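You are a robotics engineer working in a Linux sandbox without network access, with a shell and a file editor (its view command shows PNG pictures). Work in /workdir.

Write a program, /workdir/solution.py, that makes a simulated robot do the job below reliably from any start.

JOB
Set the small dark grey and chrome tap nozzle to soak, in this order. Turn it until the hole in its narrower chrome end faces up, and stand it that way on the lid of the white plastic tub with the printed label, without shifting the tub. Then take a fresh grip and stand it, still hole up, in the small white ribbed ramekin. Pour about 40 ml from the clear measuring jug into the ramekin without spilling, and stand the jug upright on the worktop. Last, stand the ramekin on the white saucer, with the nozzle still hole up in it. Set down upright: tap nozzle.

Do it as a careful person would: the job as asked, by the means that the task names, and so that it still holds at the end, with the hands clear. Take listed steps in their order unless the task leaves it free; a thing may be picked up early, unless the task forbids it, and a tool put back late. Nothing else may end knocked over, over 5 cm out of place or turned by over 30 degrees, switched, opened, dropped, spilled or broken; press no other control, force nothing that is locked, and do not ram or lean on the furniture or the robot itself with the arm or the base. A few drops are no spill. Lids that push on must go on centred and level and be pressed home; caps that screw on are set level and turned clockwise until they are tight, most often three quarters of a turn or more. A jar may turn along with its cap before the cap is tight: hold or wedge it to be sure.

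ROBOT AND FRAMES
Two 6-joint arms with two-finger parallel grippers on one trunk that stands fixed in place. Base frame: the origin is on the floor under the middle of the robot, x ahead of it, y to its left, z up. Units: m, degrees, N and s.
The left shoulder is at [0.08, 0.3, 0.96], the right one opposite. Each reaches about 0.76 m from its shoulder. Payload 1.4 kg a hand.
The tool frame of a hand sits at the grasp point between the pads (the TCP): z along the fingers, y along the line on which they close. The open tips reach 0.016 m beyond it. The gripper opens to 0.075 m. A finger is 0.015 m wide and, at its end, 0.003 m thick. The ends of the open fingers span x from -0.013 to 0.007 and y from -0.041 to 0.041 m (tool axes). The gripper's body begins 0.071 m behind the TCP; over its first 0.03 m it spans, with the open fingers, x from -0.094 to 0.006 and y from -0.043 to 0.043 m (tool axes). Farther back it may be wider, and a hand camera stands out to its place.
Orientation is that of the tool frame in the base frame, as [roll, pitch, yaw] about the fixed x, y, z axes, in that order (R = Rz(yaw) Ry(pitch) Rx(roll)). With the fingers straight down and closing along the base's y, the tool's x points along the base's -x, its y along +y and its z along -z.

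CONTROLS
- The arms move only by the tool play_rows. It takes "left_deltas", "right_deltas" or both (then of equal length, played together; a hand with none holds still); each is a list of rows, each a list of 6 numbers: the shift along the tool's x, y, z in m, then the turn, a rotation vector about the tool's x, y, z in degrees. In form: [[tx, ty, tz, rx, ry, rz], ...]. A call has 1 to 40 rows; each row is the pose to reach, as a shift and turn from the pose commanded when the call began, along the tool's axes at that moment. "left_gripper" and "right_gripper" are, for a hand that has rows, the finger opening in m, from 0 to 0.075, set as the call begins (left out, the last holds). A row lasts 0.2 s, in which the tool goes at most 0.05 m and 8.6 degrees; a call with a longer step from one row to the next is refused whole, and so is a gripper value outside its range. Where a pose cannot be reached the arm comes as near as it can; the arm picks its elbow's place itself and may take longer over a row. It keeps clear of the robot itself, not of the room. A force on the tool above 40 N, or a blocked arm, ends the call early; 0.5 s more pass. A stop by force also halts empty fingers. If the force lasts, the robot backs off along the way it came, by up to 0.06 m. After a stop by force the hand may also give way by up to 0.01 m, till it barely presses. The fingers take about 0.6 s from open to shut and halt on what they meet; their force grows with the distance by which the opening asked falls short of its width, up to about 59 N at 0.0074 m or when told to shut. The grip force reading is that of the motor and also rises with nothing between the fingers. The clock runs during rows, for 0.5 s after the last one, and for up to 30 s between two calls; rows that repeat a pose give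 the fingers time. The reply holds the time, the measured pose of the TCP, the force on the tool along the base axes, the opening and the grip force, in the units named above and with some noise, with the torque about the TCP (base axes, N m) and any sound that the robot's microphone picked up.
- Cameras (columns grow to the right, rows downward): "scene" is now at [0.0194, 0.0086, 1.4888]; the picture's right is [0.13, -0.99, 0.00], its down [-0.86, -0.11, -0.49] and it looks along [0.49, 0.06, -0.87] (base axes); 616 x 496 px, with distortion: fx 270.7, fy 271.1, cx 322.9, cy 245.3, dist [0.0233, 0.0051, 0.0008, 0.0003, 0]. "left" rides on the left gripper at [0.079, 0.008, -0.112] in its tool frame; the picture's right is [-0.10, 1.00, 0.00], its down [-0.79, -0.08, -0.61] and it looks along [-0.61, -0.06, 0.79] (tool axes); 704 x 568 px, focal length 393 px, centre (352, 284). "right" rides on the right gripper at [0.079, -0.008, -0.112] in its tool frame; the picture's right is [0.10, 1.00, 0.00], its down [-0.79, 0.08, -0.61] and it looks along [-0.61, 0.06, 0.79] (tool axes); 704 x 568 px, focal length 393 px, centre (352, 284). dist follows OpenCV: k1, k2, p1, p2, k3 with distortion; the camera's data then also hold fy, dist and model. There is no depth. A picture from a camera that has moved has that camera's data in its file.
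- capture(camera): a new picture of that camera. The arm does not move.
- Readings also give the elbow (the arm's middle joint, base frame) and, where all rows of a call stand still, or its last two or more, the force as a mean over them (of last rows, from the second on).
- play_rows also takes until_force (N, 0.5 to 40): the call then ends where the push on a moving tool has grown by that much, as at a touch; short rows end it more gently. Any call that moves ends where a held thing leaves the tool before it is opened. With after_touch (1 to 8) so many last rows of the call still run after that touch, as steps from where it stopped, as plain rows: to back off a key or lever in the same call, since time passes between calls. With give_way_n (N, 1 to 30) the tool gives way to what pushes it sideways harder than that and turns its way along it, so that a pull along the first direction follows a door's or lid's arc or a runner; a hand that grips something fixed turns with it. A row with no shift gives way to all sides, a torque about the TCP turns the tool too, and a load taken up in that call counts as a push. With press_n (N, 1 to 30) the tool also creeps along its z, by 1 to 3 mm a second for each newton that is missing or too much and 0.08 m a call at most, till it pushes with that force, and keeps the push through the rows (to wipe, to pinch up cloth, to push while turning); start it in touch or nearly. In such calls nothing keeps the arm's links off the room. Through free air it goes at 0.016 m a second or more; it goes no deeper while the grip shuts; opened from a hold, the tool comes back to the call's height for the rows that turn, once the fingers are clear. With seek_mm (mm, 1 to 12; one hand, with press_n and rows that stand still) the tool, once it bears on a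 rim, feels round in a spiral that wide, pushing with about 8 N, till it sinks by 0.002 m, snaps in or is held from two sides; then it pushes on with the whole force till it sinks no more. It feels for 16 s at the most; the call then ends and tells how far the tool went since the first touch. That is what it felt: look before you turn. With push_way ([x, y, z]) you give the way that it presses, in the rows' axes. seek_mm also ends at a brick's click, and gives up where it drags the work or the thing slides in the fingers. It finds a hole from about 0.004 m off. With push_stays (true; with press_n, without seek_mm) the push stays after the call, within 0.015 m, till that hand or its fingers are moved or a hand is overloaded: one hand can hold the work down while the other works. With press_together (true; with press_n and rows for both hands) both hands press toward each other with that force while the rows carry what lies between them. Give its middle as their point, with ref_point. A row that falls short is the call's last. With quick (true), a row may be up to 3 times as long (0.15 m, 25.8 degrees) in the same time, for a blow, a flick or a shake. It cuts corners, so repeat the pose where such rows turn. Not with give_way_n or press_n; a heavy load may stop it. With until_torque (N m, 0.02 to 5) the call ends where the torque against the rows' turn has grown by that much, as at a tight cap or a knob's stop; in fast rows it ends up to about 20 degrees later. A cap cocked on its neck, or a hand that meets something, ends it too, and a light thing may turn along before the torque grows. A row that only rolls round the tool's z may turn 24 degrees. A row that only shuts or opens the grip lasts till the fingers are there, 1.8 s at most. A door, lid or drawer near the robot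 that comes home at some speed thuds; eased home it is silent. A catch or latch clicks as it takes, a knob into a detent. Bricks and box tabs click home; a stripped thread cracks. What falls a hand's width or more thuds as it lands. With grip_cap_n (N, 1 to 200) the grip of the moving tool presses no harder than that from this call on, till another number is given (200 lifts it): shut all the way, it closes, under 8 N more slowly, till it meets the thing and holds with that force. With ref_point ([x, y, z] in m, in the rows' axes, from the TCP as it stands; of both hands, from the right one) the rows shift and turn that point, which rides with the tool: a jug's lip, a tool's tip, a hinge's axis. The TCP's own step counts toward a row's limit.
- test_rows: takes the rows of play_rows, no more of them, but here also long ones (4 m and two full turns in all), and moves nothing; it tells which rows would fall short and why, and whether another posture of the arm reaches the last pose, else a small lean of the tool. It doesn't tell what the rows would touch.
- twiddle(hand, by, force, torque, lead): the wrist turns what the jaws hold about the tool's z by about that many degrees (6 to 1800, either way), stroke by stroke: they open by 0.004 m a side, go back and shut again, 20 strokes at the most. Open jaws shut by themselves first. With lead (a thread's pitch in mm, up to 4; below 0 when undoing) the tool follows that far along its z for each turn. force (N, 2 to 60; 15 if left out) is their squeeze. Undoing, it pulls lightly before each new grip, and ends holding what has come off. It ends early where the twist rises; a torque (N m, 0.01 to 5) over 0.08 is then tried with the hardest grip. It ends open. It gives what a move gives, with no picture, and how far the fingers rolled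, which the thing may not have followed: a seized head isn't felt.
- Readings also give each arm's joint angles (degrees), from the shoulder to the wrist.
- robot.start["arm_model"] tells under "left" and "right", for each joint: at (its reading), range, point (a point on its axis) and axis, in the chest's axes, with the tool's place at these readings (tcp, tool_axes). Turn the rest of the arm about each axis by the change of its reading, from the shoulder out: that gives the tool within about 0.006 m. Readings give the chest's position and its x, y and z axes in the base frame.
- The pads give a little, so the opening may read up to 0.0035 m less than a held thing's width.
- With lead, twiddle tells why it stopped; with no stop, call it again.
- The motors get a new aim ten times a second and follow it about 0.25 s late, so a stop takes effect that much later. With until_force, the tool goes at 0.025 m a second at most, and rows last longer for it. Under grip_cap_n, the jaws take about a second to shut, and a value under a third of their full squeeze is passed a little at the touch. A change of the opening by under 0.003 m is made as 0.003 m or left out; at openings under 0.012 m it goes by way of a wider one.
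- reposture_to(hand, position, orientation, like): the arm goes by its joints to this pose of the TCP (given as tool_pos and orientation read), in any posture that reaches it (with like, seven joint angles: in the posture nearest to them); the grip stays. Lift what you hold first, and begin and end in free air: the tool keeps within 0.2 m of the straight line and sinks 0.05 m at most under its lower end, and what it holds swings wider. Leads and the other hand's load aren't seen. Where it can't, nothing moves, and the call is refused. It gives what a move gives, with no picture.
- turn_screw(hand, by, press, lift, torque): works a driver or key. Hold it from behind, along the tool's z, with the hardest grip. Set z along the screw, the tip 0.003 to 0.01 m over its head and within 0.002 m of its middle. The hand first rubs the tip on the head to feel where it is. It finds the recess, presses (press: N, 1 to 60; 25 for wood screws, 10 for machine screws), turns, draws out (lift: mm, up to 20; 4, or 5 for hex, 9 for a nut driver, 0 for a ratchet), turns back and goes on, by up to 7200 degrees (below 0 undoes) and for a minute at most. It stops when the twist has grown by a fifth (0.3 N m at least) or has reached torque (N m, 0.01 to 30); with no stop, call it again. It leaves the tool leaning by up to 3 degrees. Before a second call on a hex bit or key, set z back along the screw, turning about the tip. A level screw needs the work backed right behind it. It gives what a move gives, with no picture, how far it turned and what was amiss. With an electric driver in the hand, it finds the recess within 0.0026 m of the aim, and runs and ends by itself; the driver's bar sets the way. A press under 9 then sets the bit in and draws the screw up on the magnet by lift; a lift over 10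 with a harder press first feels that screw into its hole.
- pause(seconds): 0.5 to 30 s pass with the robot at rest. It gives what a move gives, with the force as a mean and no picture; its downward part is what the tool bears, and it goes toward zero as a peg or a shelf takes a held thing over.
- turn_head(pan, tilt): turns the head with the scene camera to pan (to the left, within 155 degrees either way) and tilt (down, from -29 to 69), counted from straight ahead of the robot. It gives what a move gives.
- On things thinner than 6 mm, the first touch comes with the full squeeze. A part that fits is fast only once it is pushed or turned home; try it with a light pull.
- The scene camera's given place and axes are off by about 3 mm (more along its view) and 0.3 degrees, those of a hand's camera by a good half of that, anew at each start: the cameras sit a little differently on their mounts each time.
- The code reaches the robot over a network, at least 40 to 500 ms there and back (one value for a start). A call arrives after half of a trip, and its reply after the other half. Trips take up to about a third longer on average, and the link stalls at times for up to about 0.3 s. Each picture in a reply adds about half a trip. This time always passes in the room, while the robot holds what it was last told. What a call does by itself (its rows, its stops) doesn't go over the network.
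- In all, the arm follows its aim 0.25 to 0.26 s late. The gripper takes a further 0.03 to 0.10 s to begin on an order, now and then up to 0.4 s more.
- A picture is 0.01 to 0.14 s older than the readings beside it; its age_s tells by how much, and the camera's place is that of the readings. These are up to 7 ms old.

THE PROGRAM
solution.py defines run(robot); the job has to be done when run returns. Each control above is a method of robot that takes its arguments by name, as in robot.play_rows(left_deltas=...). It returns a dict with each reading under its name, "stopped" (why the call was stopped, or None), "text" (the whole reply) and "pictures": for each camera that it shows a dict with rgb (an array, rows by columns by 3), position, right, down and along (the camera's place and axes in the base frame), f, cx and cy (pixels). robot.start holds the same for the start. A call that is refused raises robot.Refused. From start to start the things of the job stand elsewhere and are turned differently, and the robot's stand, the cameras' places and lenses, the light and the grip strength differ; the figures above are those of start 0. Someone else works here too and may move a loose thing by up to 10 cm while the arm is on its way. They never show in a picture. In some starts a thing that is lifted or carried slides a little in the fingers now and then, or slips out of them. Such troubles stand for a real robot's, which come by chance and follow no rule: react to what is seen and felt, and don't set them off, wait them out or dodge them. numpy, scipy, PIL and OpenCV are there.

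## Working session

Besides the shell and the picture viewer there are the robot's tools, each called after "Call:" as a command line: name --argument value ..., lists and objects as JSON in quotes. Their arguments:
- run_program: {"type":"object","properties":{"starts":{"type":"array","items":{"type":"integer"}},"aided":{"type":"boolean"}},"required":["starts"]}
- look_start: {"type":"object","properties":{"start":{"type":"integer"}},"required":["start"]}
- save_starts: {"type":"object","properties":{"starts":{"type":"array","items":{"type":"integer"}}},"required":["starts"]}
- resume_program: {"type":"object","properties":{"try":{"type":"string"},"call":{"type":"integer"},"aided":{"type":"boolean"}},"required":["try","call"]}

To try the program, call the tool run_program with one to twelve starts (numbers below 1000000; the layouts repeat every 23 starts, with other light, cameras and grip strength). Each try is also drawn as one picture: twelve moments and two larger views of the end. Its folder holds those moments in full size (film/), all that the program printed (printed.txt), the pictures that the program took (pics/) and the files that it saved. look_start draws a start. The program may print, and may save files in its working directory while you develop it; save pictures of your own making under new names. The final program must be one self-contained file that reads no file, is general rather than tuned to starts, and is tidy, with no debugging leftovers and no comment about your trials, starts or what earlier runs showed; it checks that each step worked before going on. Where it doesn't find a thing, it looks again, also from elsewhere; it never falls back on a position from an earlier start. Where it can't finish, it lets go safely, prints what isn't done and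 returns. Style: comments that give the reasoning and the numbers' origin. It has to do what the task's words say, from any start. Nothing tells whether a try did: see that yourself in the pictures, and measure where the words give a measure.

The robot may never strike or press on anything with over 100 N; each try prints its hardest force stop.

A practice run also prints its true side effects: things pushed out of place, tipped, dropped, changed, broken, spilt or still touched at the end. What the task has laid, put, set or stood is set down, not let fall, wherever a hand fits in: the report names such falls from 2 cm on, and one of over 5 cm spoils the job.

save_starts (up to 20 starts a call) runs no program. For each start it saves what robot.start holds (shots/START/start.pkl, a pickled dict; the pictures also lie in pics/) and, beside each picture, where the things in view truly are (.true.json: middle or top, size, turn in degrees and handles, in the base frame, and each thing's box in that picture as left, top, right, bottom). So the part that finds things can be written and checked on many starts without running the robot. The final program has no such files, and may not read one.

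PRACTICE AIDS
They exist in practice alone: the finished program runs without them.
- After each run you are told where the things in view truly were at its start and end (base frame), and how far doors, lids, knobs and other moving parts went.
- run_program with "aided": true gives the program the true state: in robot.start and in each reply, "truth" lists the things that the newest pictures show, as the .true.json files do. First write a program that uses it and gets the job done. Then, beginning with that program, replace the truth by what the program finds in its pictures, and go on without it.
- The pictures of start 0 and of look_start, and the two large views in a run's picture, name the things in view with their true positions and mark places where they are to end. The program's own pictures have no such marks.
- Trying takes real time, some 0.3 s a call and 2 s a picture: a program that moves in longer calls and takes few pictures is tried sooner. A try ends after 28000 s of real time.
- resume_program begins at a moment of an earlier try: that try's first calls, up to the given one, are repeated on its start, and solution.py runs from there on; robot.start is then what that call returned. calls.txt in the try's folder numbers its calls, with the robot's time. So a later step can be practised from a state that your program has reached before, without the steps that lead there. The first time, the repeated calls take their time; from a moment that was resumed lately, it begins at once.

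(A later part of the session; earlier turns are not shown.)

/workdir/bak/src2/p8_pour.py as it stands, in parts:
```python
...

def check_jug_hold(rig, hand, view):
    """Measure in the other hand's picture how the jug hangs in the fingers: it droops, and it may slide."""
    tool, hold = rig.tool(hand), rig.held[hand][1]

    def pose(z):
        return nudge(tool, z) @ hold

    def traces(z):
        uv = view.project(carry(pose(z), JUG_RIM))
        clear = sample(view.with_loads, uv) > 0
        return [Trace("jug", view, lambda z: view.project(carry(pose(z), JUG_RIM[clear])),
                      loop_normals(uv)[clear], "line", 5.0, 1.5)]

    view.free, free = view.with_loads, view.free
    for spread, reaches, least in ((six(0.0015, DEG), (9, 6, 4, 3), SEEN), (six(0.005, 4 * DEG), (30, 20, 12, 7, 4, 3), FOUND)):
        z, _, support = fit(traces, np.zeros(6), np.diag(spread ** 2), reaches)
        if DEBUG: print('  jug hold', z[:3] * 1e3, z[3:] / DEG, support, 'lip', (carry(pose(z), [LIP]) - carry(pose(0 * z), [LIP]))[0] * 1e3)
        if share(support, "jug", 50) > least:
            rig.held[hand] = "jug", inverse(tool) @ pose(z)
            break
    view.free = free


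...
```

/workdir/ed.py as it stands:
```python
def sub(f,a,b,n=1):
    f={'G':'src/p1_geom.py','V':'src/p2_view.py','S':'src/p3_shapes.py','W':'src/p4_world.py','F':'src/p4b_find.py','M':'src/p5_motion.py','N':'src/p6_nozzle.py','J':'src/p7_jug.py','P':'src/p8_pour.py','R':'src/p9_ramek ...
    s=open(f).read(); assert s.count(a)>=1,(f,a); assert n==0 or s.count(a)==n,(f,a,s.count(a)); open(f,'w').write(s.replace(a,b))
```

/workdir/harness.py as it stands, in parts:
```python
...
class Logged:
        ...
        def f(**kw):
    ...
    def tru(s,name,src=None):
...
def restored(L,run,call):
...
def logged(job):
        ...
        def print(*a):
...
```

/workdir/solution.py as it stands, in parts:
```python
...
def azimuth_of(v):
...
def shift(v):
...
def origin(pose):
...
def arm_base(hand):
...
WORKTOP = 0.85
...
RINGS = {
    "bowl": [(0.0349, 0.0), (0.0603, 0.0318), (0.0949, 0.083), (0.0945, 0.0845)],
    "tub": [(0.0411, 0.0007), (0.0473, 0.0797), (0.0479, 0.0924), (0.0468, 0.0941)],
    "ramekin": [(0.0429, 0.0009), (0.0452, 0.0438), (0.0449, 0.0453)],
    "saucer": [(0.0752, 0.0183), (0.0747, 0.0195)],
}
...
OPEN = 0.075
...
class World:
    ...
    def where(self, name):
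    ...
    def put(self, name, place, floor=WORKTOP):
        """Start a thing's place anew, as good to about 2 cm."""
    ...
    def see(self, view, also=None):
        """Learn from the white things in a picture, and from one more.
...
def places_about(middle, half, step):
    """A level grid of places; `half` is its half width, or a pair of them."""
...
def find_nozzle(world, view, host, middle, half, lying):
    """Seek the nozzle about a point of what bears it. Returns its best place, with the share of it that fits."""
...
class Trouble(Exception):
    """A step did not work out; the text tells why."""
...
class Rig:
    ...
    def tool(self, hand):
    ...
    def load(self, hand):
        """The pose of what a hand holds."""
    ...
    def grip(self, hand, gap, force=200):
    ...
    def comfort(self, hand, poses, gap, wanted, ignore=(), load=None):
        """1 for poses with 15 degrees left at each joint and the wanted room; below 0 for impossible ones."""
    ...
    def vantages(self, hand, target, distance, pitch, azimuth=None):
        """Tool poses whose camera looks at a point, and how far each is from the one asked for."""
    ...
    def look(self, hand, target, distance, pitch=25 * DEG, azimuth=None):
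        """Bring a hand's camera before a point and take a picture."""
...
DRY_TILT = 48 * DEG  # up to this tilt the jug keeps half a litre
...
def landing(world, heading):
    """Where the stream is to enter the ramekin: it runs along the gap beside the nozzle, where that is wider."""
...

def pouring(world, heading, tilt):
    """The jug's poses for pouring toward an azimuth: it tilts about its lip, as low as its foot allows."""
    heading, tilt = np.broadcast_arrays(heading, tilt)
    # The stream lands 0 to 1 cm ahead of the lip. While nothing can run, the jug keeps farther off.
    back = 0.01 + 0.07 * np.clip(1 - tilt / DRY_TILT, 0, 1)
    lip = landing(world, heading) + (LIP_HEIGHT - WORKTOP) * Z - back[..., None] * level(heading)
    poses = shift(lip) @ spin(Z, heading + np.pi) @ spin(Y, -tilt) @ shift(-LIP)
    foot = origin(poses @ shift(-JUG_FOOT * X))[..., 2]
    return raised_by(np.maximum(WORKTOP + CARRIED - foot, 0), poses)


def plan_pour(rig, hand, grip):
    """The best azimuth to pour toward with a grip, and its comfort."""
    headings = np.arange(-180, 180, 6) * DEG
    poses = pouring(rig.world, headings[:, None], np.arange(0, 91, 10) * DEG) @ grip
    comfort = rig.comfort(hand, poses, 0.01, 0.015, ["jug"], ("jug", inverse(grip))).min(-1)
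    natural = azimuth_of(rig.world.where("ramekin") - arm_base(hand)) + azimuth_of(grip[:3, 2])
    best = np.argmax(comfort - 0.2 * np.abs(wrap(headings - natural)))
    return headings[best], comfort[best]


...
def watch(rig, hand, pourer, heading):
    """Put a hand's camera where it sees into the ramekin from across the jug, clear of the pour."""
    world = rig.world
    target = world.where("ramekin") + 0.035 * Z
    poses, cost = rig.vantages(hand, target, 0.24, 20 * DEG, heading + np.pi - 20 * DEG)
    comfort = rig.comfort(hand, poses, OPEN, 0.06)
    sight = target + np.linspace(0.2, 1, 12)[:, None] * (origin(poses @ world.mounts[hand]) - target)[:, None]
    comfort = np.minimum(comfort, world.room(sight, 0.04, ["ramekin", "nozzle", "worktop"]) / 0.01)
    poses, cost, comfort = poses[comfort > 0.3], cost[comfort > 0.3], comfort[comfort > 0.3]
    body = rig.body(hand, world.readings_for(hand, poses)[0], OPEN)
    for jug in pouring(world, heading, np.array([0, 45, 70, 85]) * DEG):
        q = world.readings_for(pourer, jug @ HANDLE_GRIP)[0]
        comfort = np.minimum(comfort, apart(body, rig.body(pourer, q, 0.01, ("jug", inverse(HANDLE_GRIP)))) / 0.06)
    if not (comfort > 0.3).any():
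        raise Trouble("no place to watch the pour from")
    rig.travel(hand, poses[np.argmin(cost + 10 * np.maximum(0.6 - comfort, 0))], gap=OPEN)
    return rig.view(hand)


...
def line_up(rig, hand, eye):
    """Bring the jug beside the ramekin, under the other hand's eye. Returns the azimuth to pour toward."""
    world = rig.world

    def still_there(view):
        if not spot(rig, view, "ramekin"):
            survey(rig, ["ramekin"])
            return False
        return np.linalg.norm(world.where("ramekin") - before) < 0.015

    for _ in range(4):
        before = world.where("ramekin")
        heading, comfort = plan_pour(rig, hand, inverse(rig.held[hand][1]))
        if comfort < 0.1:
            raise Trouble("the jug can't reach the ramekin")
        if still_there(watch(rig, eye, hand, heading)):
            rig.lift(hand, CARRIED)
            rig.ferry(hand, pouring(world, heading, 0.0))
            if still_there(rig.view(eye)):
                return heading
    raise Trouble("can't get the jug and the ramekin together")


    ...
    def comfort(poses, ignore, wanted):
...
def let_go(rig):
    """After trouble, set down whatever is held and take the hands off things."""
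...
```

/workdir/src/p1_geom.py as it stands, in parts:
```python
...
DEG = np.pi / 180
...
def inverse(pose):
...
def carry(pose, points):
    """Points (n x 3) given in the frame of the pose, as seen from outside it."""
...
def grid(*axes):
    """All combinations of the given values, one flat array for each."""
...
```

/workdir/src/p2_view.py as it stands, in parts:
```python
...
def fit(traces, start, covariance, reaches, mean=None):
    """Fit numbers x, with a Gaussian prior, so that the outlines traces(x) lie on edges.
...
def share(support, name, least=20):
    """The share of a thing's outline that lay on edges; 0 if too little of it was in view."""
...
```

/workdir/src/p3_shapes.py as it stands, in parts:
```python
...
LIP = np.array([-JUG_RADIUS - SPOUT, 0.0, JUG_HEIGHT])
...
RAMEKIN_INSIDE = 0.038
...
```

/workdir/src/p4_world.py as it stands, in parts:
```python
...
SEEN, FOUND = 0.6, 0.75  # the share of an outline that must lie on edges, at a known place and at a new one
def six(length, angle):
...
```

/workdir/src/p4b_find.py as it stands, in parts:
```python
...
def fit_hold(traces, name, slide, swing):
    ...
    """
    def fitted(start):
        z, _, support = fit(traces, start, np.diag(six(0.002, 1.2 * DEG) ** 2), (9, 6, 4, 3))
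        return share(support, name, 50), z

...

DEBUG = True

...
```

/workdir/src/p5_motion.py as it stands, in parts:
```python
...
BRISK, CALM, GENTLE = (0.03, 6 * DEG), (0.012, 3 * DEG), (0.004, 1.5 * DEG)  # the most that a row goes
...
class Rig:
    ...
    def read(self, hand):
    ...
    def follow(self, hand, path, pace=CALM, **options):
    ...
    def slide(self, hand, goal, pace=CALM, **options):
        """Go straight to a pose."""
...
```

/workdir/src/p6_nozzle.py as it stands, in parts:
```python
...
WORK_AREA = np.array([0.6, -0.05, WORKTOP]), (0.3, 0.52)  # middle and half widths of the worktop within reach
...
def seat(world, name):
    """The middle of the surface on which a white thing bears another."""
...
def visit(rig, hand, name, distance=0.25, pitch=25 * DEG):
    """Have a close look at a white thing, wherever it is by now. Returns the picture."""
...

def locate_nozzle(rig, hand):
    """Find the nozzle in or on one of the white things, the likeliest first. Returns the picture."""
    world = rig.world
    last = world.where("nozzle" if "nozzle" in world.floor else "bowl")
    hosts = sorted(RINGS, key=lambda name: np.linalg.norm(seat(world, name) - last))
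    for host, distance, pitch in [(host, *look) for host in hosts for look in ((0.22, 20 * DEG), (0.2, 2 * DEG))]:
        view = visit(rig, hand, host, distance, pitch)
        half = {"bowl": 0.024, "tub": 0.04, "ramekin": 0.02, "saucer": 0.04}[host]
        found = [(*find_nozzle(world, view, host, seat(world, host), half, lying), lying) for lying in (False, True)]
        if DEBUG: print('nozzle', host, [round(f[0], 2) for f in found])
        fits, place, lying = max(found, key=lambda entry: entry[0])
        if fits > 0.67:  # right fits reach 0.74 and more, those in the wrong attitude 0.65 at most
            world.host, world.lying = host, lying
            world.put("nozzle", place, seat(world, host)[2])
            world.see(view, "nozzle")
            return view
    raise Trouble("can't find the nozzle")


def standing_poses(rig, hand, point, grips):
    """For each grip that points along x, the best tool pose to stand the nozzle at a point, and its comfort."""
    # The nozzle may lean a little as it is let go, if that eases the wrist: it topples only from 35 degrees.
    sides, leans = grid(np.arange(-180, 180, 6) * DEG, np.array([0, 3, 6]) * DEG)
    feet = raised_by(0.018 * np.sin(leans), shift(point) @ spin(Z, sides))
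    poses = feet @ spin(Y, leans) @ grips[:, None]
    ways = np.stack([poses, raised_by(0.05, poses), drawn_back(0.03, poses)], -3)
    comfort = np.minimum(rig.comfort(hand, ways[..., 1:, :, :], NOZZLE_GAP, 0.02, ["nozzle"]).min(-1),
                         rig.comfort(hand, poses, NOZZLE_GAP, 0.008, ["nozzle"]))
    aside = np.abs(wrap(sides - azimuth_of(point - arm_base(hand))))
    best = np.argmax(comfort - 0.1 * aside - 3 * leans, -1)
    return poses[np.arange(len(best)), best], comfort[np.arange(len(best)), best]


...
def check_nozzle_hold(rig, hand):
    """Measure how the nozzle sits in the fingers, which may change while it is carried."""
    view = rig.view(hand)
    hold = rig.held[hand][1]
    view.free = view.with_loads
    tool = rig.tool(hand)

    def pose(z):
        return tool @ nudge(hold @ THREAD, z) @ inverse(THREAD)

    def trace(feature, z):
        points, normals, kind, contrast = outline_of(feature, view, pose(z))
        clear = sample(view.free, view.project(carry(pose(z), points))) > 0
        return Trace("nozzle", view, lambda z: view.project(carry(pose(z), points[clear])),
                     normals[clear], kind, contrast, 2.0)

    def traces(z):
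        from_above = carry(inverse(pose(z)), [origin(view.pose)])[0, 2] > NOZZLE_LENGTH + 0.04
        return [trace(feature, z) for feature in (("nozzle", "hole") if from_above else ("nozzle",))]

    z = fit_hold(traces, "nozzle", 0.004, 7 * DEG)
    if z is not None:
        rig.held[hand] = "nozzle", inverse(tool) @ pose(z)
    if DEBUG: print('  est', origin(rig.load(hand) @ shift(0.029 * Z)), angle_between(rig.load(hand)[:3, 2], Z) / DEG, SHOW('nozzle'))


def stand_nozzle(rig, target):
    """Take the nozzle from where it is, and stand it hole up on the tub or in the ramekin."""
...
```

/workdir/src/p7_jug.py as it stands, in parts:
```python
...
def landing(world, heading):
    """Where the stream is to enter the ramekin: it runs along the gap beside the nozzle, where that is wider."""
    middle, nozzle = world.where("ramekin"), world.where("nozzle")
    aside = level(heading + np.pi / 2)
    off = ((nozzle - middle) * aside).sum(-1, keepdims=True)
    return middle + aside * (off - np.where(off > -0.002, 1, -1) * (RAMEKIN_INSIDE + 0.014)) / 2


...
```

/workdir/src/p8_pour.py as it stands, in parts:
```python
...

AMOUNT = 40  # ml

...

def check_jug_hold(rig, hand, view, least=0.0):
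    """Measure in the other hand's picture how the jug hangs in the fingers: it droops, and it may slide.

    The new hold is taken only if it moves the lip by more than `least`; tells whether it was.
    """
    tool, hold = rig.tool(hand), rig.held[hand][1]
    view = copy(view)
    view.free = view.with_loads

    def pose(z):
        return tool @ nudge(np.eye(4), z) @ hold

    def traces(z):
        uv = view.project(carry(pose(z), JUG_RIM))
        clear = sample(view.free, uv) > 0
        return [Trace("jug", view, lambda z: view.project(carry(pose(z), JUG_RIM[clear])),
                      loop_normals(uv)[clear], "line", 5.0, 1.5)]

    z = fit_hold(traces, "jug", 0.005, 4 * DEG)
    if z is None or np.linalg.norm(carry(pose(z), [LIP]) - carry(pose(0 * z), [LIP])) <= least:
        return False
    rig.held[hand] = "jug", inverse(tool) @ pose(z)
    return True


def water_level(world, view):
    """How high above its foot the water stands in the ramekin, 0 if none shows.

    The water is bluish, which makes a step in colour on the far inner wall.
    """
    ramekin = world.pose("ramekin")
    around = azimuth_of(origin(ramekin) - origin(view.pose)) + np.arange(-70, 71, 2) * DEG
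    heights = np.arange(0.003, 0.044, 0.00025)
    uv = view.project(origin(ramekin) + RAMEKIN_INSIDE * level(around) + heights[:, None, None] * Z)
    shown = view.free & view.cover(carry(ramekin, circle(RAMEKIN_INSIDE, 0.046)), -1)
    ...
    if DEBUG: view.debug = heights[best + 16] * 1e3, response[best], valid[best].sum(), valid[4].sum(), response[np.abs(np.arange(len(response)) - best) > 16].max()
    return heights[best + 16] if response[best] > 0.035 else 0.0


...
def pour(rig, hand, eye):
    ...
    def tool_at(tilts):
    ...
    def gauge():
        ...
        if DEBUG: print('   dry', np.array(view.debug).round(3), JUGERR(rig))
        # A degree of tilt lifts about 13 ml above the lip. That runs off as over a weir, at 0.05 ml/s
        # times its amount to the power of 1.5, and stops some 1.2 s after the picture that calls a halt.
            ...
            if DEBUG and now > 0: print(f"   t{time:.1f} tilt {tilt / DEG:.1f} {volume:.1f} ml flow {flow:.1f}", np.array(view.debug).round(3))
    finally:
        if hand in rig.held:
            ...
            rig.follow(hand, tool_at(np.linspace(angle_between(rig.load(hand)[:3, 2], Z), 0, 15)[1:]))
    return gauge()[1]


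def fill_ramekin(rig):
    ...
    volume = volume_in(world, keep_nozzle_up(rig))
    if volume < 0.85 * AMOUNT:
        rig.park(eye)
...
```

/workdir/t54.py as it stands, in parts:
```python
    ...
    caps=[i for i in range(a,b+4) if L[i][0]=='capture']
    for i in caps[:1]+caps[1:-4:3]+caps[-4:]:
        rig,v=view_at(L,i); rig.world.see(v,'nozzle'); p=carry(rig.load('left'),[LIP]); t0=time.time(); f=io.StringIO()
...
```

```bash
cd /workdir && python3 - <<'E'
from ed import sub
s=open('src/p4b_find.py').read()
a=s.index("    def fitted(start):"); b=s.index("DEBUG = True")
s=s[:a]+'''    def fitted(steps):
        start = steps * six(slide, swing)
        z, _, support = fit(traces, start, np.diag(six(0.002, 1.2 * DEG) ** 2), (9, 6, 4, 3))
        return share(support, name, 50) - 0.04 * np.linalg.norm(steps), z  # among equals the nearest wins

    fits, z = fitted(np.zeros(6))
    if DEBUG: print('  hold', name, z[:3] * 1e3, z[3:] / DEG, round(fits, 2))
    if fits < FOUND:
        tries = np.stack(grid(range(-2, 3), [0], range(-2, 3), [0], range(-1, 2), [0]), -1)
        fits, z = max(map(fitted, tries), key=lambda result: result[0])
        if DEBUG: print('  hold wide', z[:3] * 1e3, z[3:] / DEG, round(fits, 2))
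    return z if fits > SEEN - 0.05 else None


'''+s[b:]
open('src/p4b_find.py','w').write(s)
sub('P','def check_jug_hold(rig, hand, view, least=0.0):','def check_jug_hold(rig, hand, view):')
sub('P','''it droops, and it may slide.

    The new hold is taken only if it moves the lip by more than `least`; tells whether it was.
    """''','''it droops, and it may slide."""''')
sub('P','''    if z is None or np.linalg.norm(carry(pose(z), [LIP]) - carry(pose(0 * z), [LIP])) <= least:
        return False
    rig.held[hand] = "jug", inverse(tool) @ pose(z)
    return True
''','''    if z is not None:
        rig.held[hand] = "jug", inverse(tool) @ pose(z)
''')
sub('P','heights = np.arange(0.003, 0.044, 0.00025)','heights = np.arange(0.008, 0.044, 0.00025)  # from the floor up')
sub('P','response[best] > 0.035','response[best] > 0.032')
sub('J','(RAMEKIN_INSIDE + 0.014)) / 2','(RAMEKIN_INSIDE + 0.009)) / 2')
s=open('src/p8_pour.py').read()
a=s.index("        # A degree of tilt lifts"); b=s.index("    finally:")
s=s[:a]+'''        # A degree of tilt lifts about 15 ml above the lip. That runs off as over a weir, at 0.05 ml/s
        # times its amount to the power of 1.5. A halt takes nearly as long as from one picture to the
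        # next, so nearly the last rise is still to come.
        flow, time = 0.0, rig.readings["time"]
        while volume < ENOUGH and tilt < 85 * DEG:
            rise = 0.0
            while volume + 0.9 * rise < AMOUNT - 1 and tilt < 85 * DEG:
                on_its_way = (flow / 0.05) ** (2 / 3)
                tilt += np.clip((AMOUNT + 3 - volume - on_its_way) / 15, 0, 1) * DEG
                rig.follow(hand, tool_at([tilt]), GENTLE)
                view, now = gauge()
                rise = max(now - volume, 0) * (1 if volume else 0.6)  # the first 10 ml were a puddle that didn't show
                flow, time, volume = rise / (rig.readings["time"] - time), rig.readings["time"], now
                if DEBUG and now > 0: print(f"   t{time:.1f} tilt {tilt / DEG:.1f} {volume:.1f} ml flow {flow:.1f}", np.array(view.debug).round(3))
            rig.follow(hand, tool_at([tilt - 5 * DEG]))
            volume, time = gauge()[1], rig.readings["time"]
            if DEBUG: print('   halt', volume)
'''+s[b:]
s=s.replace("AMOUNT = 40  # ml","AMOUNT, ENOUGH = 40, 34  # ml; to less than the second, more is added").replace("0.85 * AMOUNT","ENOUGH")
s=s.replace("    return gauge()[1]\n","    return volume\n")
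open('src/p8_pour.py','w').write(s)
E
python3 t53.py | grep -v "^   [0-9]" | head -12; sed -i 's/caps\[:1\]+caps\[1:-4:3\]+caps\[-4:\]/caps[:1]/' t54.py; python3 t54.py; sed -n '/^def pour/,$p' src/p8_pour.py
```

```text
runs/019_start100
  hold nozzle [-5.2189 -0.0851  1.8924] [-0.1477  3.8885 -0.4309] 0.66
  hold wide [-1.6171 -0.2329 -5.3522] [0.6688 1.1093 1.824 ] 0.68
  est [ 0.4207 -0.1325  1.024 ] 1.9560016502461182 
   truth 2
runs/019_start101
  hold nozzle [-1.7    -0.017  -3.3368] [0.526  0.4156 1.4458] 0.77
  est [ 0.4779 -0.1045  1.022 ] 1.0488338189815651 
   truth 2
runs/019_start102
  hold nozzle [-2.4196 -0.2169 -2.3301] [0.3451 0.4239 0.959 ] 0.8
  est [ 0.4205 -0.048   1.0224] 1.145873851725584 
100 0.78:5mm/0.0s
101 0.77:8mm/0.0s
102 0.82:5mm/0.0s
103 0.65W:6mm/1.6s
104 0.66W:6mm/1.3s
105 0.79:10mm/0.0s
def pour(rig, hand, eye):
    """Tilt the jug step by step till the ramekin holds the amount. Returns what it holds in the end."""
    world = rig.world
    heading = line_up(rig, hand, eye)
    place, tilt = world.where("ramekin"), DRY_TILT

    def tool_at(tilts):
        return pouring(world, heading, tilts) @ inverse(rig.held[hand][1])

    def gauge():
        view = rig.view(eye)
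        if not world.see(view, "nozzle").get("ramekin") or np.linalg.norm(world.where("ramekin") - place) > 0.008:
            raise Trouble("lost sight of the ramekin")
        return view, volume_in(world, view)

    try:
        rig.follow(hand, tool_at(np.linspace(0, tilt, 10)))
        view, volume = gauge()
        check_jug_hold(rig, hand, view)
        rig.settle(hand, tool_at(tilt))
        if DEBUG: print('   dry', np.array(view.debug).round(3), JUGERR(rig))
        # A degree of tilt lifts about 15 ml above the lip. That runs off as over a weir, at 0.05 ml/s
        # times its amount to the power of 1.5. A halt takes nearly as long as from one picture to the
        # next, so nearly the last rise is still to come.
        flow, time = 0.0, rig.readings["time"]
        while volume < ENOUGH and tilt < 85 * DEG:
            rise = 0.0
            while volume + 0.9 * rise < AMOUNT - 1 and tilt < 85 * DEG:
                on_its_way = (flow / 0.05) ** (2 / 3)
                tilt += np.clip((AMOUNT + 3 - volume - on_its_way) / 15, 0, 1) * DEG
                rig.follow(hand, tool_at([tilt]), GENTLE)
                view, now = gauge()
                rise = max(now - volume, 0) * (1 if volume else 0.6)  # the first 10 ml were a puddle that didn't show
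                flow, time, volume = rise / (rig.readings["time"] - time), rig.readings["time"], now
                if DEBUG and now > 0: print(f"   t{time:.1f} tilt {tilt / DEG:.1f} {volume:.1f} ml flow {flow:.1f}", np.array(view.debug).round(3))
            rig.follow(hand, tool_at([tilt - 5 * DEG]))
            volume, time = gauge()[1], rig.readings["time"]
            if DEBUG: print('   halt', volume)
    finally:
        if hand in rig.held:
            if DEBUG: print('   end', JUGERR(rig))
            rig.follow(hand, tool_at(np.linspace(angle_between(rig.load(hand)[:3, 2], Z), 0, 15)[1:]))
    return volume


def fill_ramekin(rig):
    """Pour the amount into the ramekin, and stand the jug where it was."""
    world, hand, eye = rig.world, "left", "right"
    volume = volume_in(world, keep_nozzle_up(rig))
    if volume < ENOUGH:
        rig.park(eye)
        take_jug(rig, hand)
        volume = pour(rig, hand, eye)
        put_back(rig, hand)
    rig.park(hand)
    if DEBUG: print('poured', volume, SHOW('jug'))
    survey(rig, ["jug"])  # only an upright jug shows its rim as a level ring
    if volume < ENOUGH:
        raise Trouble(f"the ramekin holds only {volume:.0f} ml")
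```

```bash
cd /workdir && python3 - <<'E'
from ed import sub
sub('J','''def pouring(world, heading, tilt):
    """The jug's poses for pouring toward an azimuth: it tilts about its lip, as low as its foot allows."""''','''def pouring(spot, heading, tilt):
    """The jug's poses for pouring onto a spot, toward an azimuth. It tilts about its lip, as low as its foot allows."""''')
sub('J','lip = landing(world, heading) + (LIP','lip = spot + (LIP')
sub('J','''    headings = np.arange(-180, 180, 6) * DEG
    poses = pouring(rig.world, headings[:, None], np.arange(0, 91, 10) * DEG) @ grip''','''    headings = np.arange(-180, 180, 6) * DEG
    poses = pouring(landing(rig.world, headings[:, None]), headings[:, None], np.arange(0, 91, 10) * DEG) @ grip''')
sub('P','pouring(world, heading, np.array','pouring(landing(world, heading), heading, np.array')
sub('P','pouring(world, heading, 0.0)','pouring(landing(world, heading), heading, 0.0)')
sub('P','''    place, tilt = world.where("ramekin"), DRY_TILT
''','''    place, target, tilt = world.where("ramekin"), landing(world, heading), DRY_TILT
''')
sub('P','pouring(world, heading, tilts)','pouring(target, heading, tilts)')
s=open('src/p6_nozzle.py').read()
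a=s.index("def locate_nozzle"); b=s.index("def standing_poses")
s=s[:a]+'''def nozzle_views(rig, hand):
    """Pictures of where the nozzle may be, the nearest to its last place first.

    Each comes with what would bear the nozzle there, and with the middle and half width of the region.
    """
    world = rig.world
    last = world.where("nozzle" if "nozzle" in world.floor else "bowl")
    tiles = places_about(last * [1, 1, 0] + WORKTOP * Z, 0.42, 0.14)
    tiles = tiles[(np.abs(tiles - WORK_AREA[0])[:, :2] < WORK_AREA[1]).all(1)]
    regions = [(host, seat(world, host), 0.05) for host in RINGS] + [(None, tile, -0.01) for tile in tiles]
    for host, middle, size in sorted(regions, key=lambda region: np.linalg.norm((region[1] - last)[:2]) - region[2]):
        if host:
            for distance, pitch in ((0.22, 20 * DEG), (0.2, 2 * DEG)):
                view = visit(rig, hand, host, distance, pitch)
                yield view, host, seat(world, host), {"bowl": 0.024, "ramekin": 0.02}.get(host, 0.04)
        elif rig.comfort(hand, rig.vantages(hand, middle, 0.27, 0.0)[0], OPEN, 0.07).max() > 0.5:
            view = rig.look(hand, middle, 0.27, 0.0)
            world.see(view)
            yield view, None, middle, 0.09


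def locate_nozzle(rig, hand):
    """Find the nozzle, and whether it stands or lies. Returns the picture."""
    world = rig.world
    for view, host, middle, half in nozzle_views(rig, hand):
        found = [(*find_nozzle(world, view, host, middle, half, lying), lying) for lying in (False, True)]
        if DEBUG: print('nozzle', host, middle, [(round(f[0], 2), f[1]) for f in found], SHOW('nozzle'))
        fits, place, lying = max(found, key=lambda entry: entry[0])
        if fits > 0.67:  # right fits reach 0.74 and more, those in the wrong attitude 0.65 at most
            world.host, world.lying = host, lying
            world.put("nozzle", place, middle[2])
            world.see(view, "nozzle")
            return view
    raise Trouble("can't find the nozzle")


'''+s[b:]
open('src/p6_nozzle.py','w').write(s)
E
cat > e11.py <<'E'
def job(L):
    rig=restored(L,'019_start102',28); rig.swaying=False; world=rig.world; h='right'
    def drop(at):
        rig.slide(h,shift(np.array(at)-origin(rig.load(h)))@rig.tool(h))
        L.play_rows(right_deltas=[[0]*6]*3,right_gripper=.05)
        try: rig.grip(h,0.0)
        except Trouble as t: print('!',t,SHOW('nozzle'))
    drop([.45,-.16,.97])
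    let_go(rig)
    for az,p,d in ((0,0,.27),(0,20,.22),(-40,10,.22),(40,10,.22)):
        t=L.tru('tap nozzle'); m=np.array(t['centre'] if t else [.45,-.16,.87]); v=rig.look(h,m,d,p*DEG,azimuth_of(m-arm_base(h))+az*DEG); world.see(v); print('!',SHOW('nozzle'))
    stand_nozzle(rig,'tub'); print('!ok')
run=logged(job)
E
cat src/p*.py harness.py e11.py > solution.py
```

```text
(no output)
```

Call:
resume_program --try "019_start102" --call 28 --aided true

```text
start 102: the program ran to its end; ended at 65 s after 0 calls; force stops 0; side effects: tap nozzle is still touched; picture: runs/020_start102/film.png
truly, at the start (base frame, m): tap nozzle middle [0.555, -0.302, 0.876], turned 159.0 degrees; tub lid middle [0.424, -0.049, 0.936], turned -8.0 degrees; ramekin top [0.428, 0.068, 0.858], turned 98.0 degrees; measuring jug middle [0.486, 0.221, 0.922], turned -157.0 degrees; ramekin middle [0.428, 0.068, 0.873], turned 98.0 degrees; right worktop top [0.72, -0.15, 0.85], turned -90.0 degrees; used saucer top [0.661, -0.03, 0.856], turned -95.0 degrees; noodle bowl middle [0.55, -0.3, 0.892], turned -90.0 degrees; scouring paste tub middle [0.424, -0.049, 0.896], turned -8.0 degrees; top drawer middle [0.674, 0.25, 0.734], slid to 0.0 (shut 0.0, open 0.575); teaspoon middle [0.685, 0.205, 0.857], turned -68.0 degrees; tumbler middle [0.715, 0.325, 0.896], turned -90.0 degrees; mug middle [0.695, 0.42, 0.897], turned 145.0 degrees; left food cupboard door middle [0.429, -0.251, 0.486], turned to 0.0 degrees (shut 0.0, open 108.0); saucer middle [0.661, -0.03, 0.86], turned -95.0 degrees; sink plug middle [0.688, 0.533, 0.865], turned -90.0 degrees
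truly, at the end (base frame, m): tap nozzle middle [0.424, -0.049, 1.018], turned -58.0 degrees; tub lid middle [0.424, -0.049, 0.936], turned -8.0 degrees; ramekin top [0.428, 0.068, 0.858], turned 98.0 degrees; measuring jug middle [0.486, 0.221, 0.922], turned -157.0 degrees; ramekin middle [0.428, 0.068, 0.873], turned 98.0 degrees; right worktop top [0.72, -0.15, 0.85], turned -90.0 degrees; used saucer top [0.661, -0.03, 0.856], turned -95.0 degrees; saucer middle [0.661, -0.03, 0.86], turned -95.0 degrees; noodle bowl middle [0.55, -0.3, 0.892], turned -90.0 degrees; teaspoon middle [0.685, 0.205, 0.857], turned -68.0 degrees
truly, parts that move: top drawer slides from 0 (shut) to 575 (open) mm: 0 at the start, 0 to 0 on the way, 0 at the end; left food cupboard door turns from 0 (shut) to 108 (open) degrees: 0 at the start, 0 to 0 on the way, 0 at the end; kettle switch turns from 0 (shut) to 14 (open) degrees: 0 at the start, 0 to 0 on the way, 0 at the end; kettle lid turns from 0 (shut) to 82 (open) degrees: -0 at the start, -0 to -0 on the way, -0 at the end; electric pot heat dial turns from 210 (shut) to 0 (open) degrees: 210 at the start, 210 to 210 on the way, 210 at the end
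Traceback (most recent call last):
  File "solution.py", line 1982, in run
    try: job(L)
         ~~~^^^
  File "solution.py", line 1997, in job
    drop([.45,-.16,.97])
    ~~~~^^^^^^^^^^^^^^^^
  File "solution.py", line 1993, in drop
    rig.slide(h,shift(np.array(at)-origin(rig.load(h)))@rig.tool(h))
    ~~~~~~~~~^^^^^^^^^^^^^^^^^^^^^^^^^^^^^^^^^^^^^^^^^^^^^^^^^^^^^^^
  File "solution.py", line 1024, in slide
    self.follow(hand, blend(self.tool(hand), goal, 9)[1:], pace, **options)
    ~~~~~~~~~~~^^^^^^^^^^^^^^^^^^^^^^^^^^^^^^^^^^^^^^^^^^^^^^^^^^^^^^^^^^^^
  File "solution.py", line 1019, in follow
    raise Trouble(f"the {hand} arm can't reach where it has to")
<run_path>.Trouble: the right arm can't reach where it has to
```

```bash
cd /workdir && ls && wc -l src/*.py harness.py e11.py && cat e11.py && cat harness.py
```

```text
bak
base.py
cal.pkl
cam.py
dev.py
e0.py
e1.py
e10.py
e11.py
e2.py
e3.py
e4.py
e5.py
e6.py
e7.py
e8.py
e9.py
ed.py
ev.py
fit.py
harness.py
holeviews.pkl
jugviews.pkl
kin.py
lib.py
mont.py
nozviews.pkl
pics
runs
shots
solution.py
src
start0
t1.py
t10.py
t11.py
t12.py
t13.py
t14.py
t15.py
t16.py
t17.py
t18.py
t19.py
t2.py
t20.py
t21.py
t22.py
t23.py
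t24.py
t25.py
t26.py
t27.py
t28.py
t29.py
t3.py
t30.py
t31.py
t32.py
t33.py
t34.py
t35.py
t36.py
t37.py
t38.py
t39.py
t4.py
t40.py
t41.py
t42.py
t43.py
t44.py
t45.py
t46.py
t47.py
t48.py
t49.py
t5.py
t50.py
t51.py
t52.py
t53.py
t54.py
t6.py
t7.py
t8.py
t9.py
tab.py
tl.py
tp.py
tv.py
v
   158 src/p1_geom.py
   161 src/p2_view.py
   118 src/p3_shapes.py
   273 src/p4_world.py
   154 src/p4b_find.py
   384 src/p5_motion.py
   292 src/p6_nozzle.py
   131 src/p7_jug.py
   154 src/p8_pour.py
   120 src/p9_ramekin.py
    44 harness.py
    13 e11.py
  2002 total
def job(L):
    rig=restored(L,'019_start102',28); rig.swaying=False; world=rig.world; h='right'
    def drop(at):
        rig.slide(h,shift(np.array(at)-origin(rig.load(h)))@rig.tool(h))
        L.play_rows(right_deltas=[[0]*6]*3,right_gripper=.05)
        try: rig.grip(h,0.0)
        except Trouble as t: print('!',t,SHOW('nozzle'))
    drop([.45,-.16,.97])
    let_go(rig)
    for az,p,d in ((0,0,.27),(0,20,.22),(-40,10,.22),(40,10,.22)):
        t=L.tru('tap nozzle'); m=np.array(t['centre'] if t else [.45,-.16,.87]); v=rig.look(h,m,d,p*DEG,azimuth_of(m-arm_base(h))+az*DEG); world.see(v); print('!',SHOW('nozzle'))
    stand_nozzle(rig,'tub'); print('!ok')
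run=logged(job)
# ---- development harness (not part of the final program)
import pickle, traceback, builtins
np.set_printoptions(precision=4,suppress=True,linewidth=200)
DEBUG=True
class Logged:
    def __init__(s,robot): s.r=robot; s.start=robot.start; s.Refused=robot.Refused; s.log=[('start',{},s.strip(robot.start))]; s.last=dict(robot.start); s.notes=[]; s.rig=None
    def strip(s,r):
        r=dict(r); r.pop('text',None)
        if r.get('pictures'): r['pictures']={c:{k:v for k,v in p.items() if k!='rgb'} for c,p in r['pictures'].items()}
        return r
    def __getattr__(s,name):
        def f(**kw):
            st=pickle.dumps({k:(v.__dict__ if k=='world' else {h:tuple(t) for h,t in v.items()} if k=='taken' else v) for k,v in s.rig.__dict__.items() if k not in('robot','readings','first_view')}) if s.rig else None
            r=getattr(s.r,name)(**kw); s.log.append((name,kw,{**s.strip(r),'state':st})); s.last.update(r); return r
        return f
    def tru(s,name,src=None):
        t=[x for x in (src or s.last).get('truth',[]) if x['name']==name and (name=='used saucer' or 'centre' in x)]
        return t[0] if t else None
    def show(s,*names):
        names=[{'nozzle':'tap nozzle','tub':'tub lid','jug':'measuring jug','bowl':'noodle bowl'}.get(n,n) for n in names]
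        return ' '.join(f"{n.split()[-1]}:{t['centre']} y{t['yaw']:.0f} t{t['tilt']}" for n in names for t in [s.tru(n)] if t)
_init=Rig.__init__
def _new(self,robot): _init(self,robot); robot.rig=self
Rig.__init__=_new
def restored(L,run,call):
    log=pickle.load(open(f'/workdir/runs/{run}/log.pkl','rb'))[0]; rig=Rig.__new__(Rig); st=pickle.loads(log[call+1][2]['state'])
    rig.world=World.__new__(World); rig.world.__dict__.update(st.pop('world')); rig.__dict__.update(st); rig.robot=L; rig.readings={}; rig.taken={h:Taken(*t) for h,t in st.get('taken',{}).items()}
    for _,_,r in log[:call+1]: rig.readings.update(r)
    L.log[:]=log[:call+1]; L.last={**rig.readings,**L.last}; rig.readings.pop('state',None); L.rig=rig; return rig
def logged(job):
    def run(robot):
        global SHOW,print,LOG
        LOG=L=Logged(robot); SHOW=L.show; dbg=open('dbg.txt','w')
        def print(*a):
            builtins.print(len(L.log)-1,*a,file=dbg,flush=True)
            if str(a[0])[:4] in('Trou','Done','Not ','pour','!'): builtins.print(len(L.log)-1,*a)
        try: job(L)
        except Exception: traceback.print_exc(file=__import__('sys').stdout)
        finally: pickle.dump((L.log,L.notes),open('log.pkl','wb'))
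    return run
def JUGERR(rig):
    E=rig.load('left'); t=LOG.tru('measuring jug'); r=LOG.tru('ramekin'); c=origin(E@shift([.0145,0,.0725]))
    if not t or not r: return ''
    return f"jug true-est {((t['centre']-c-(r['centre']-rig.world.where('ramekin'))*[1,1,0])*1e3).round(0)} tilt {t['tilt']} est {angle_between(E[:3,2],Z)/DEG:.1f}"
```

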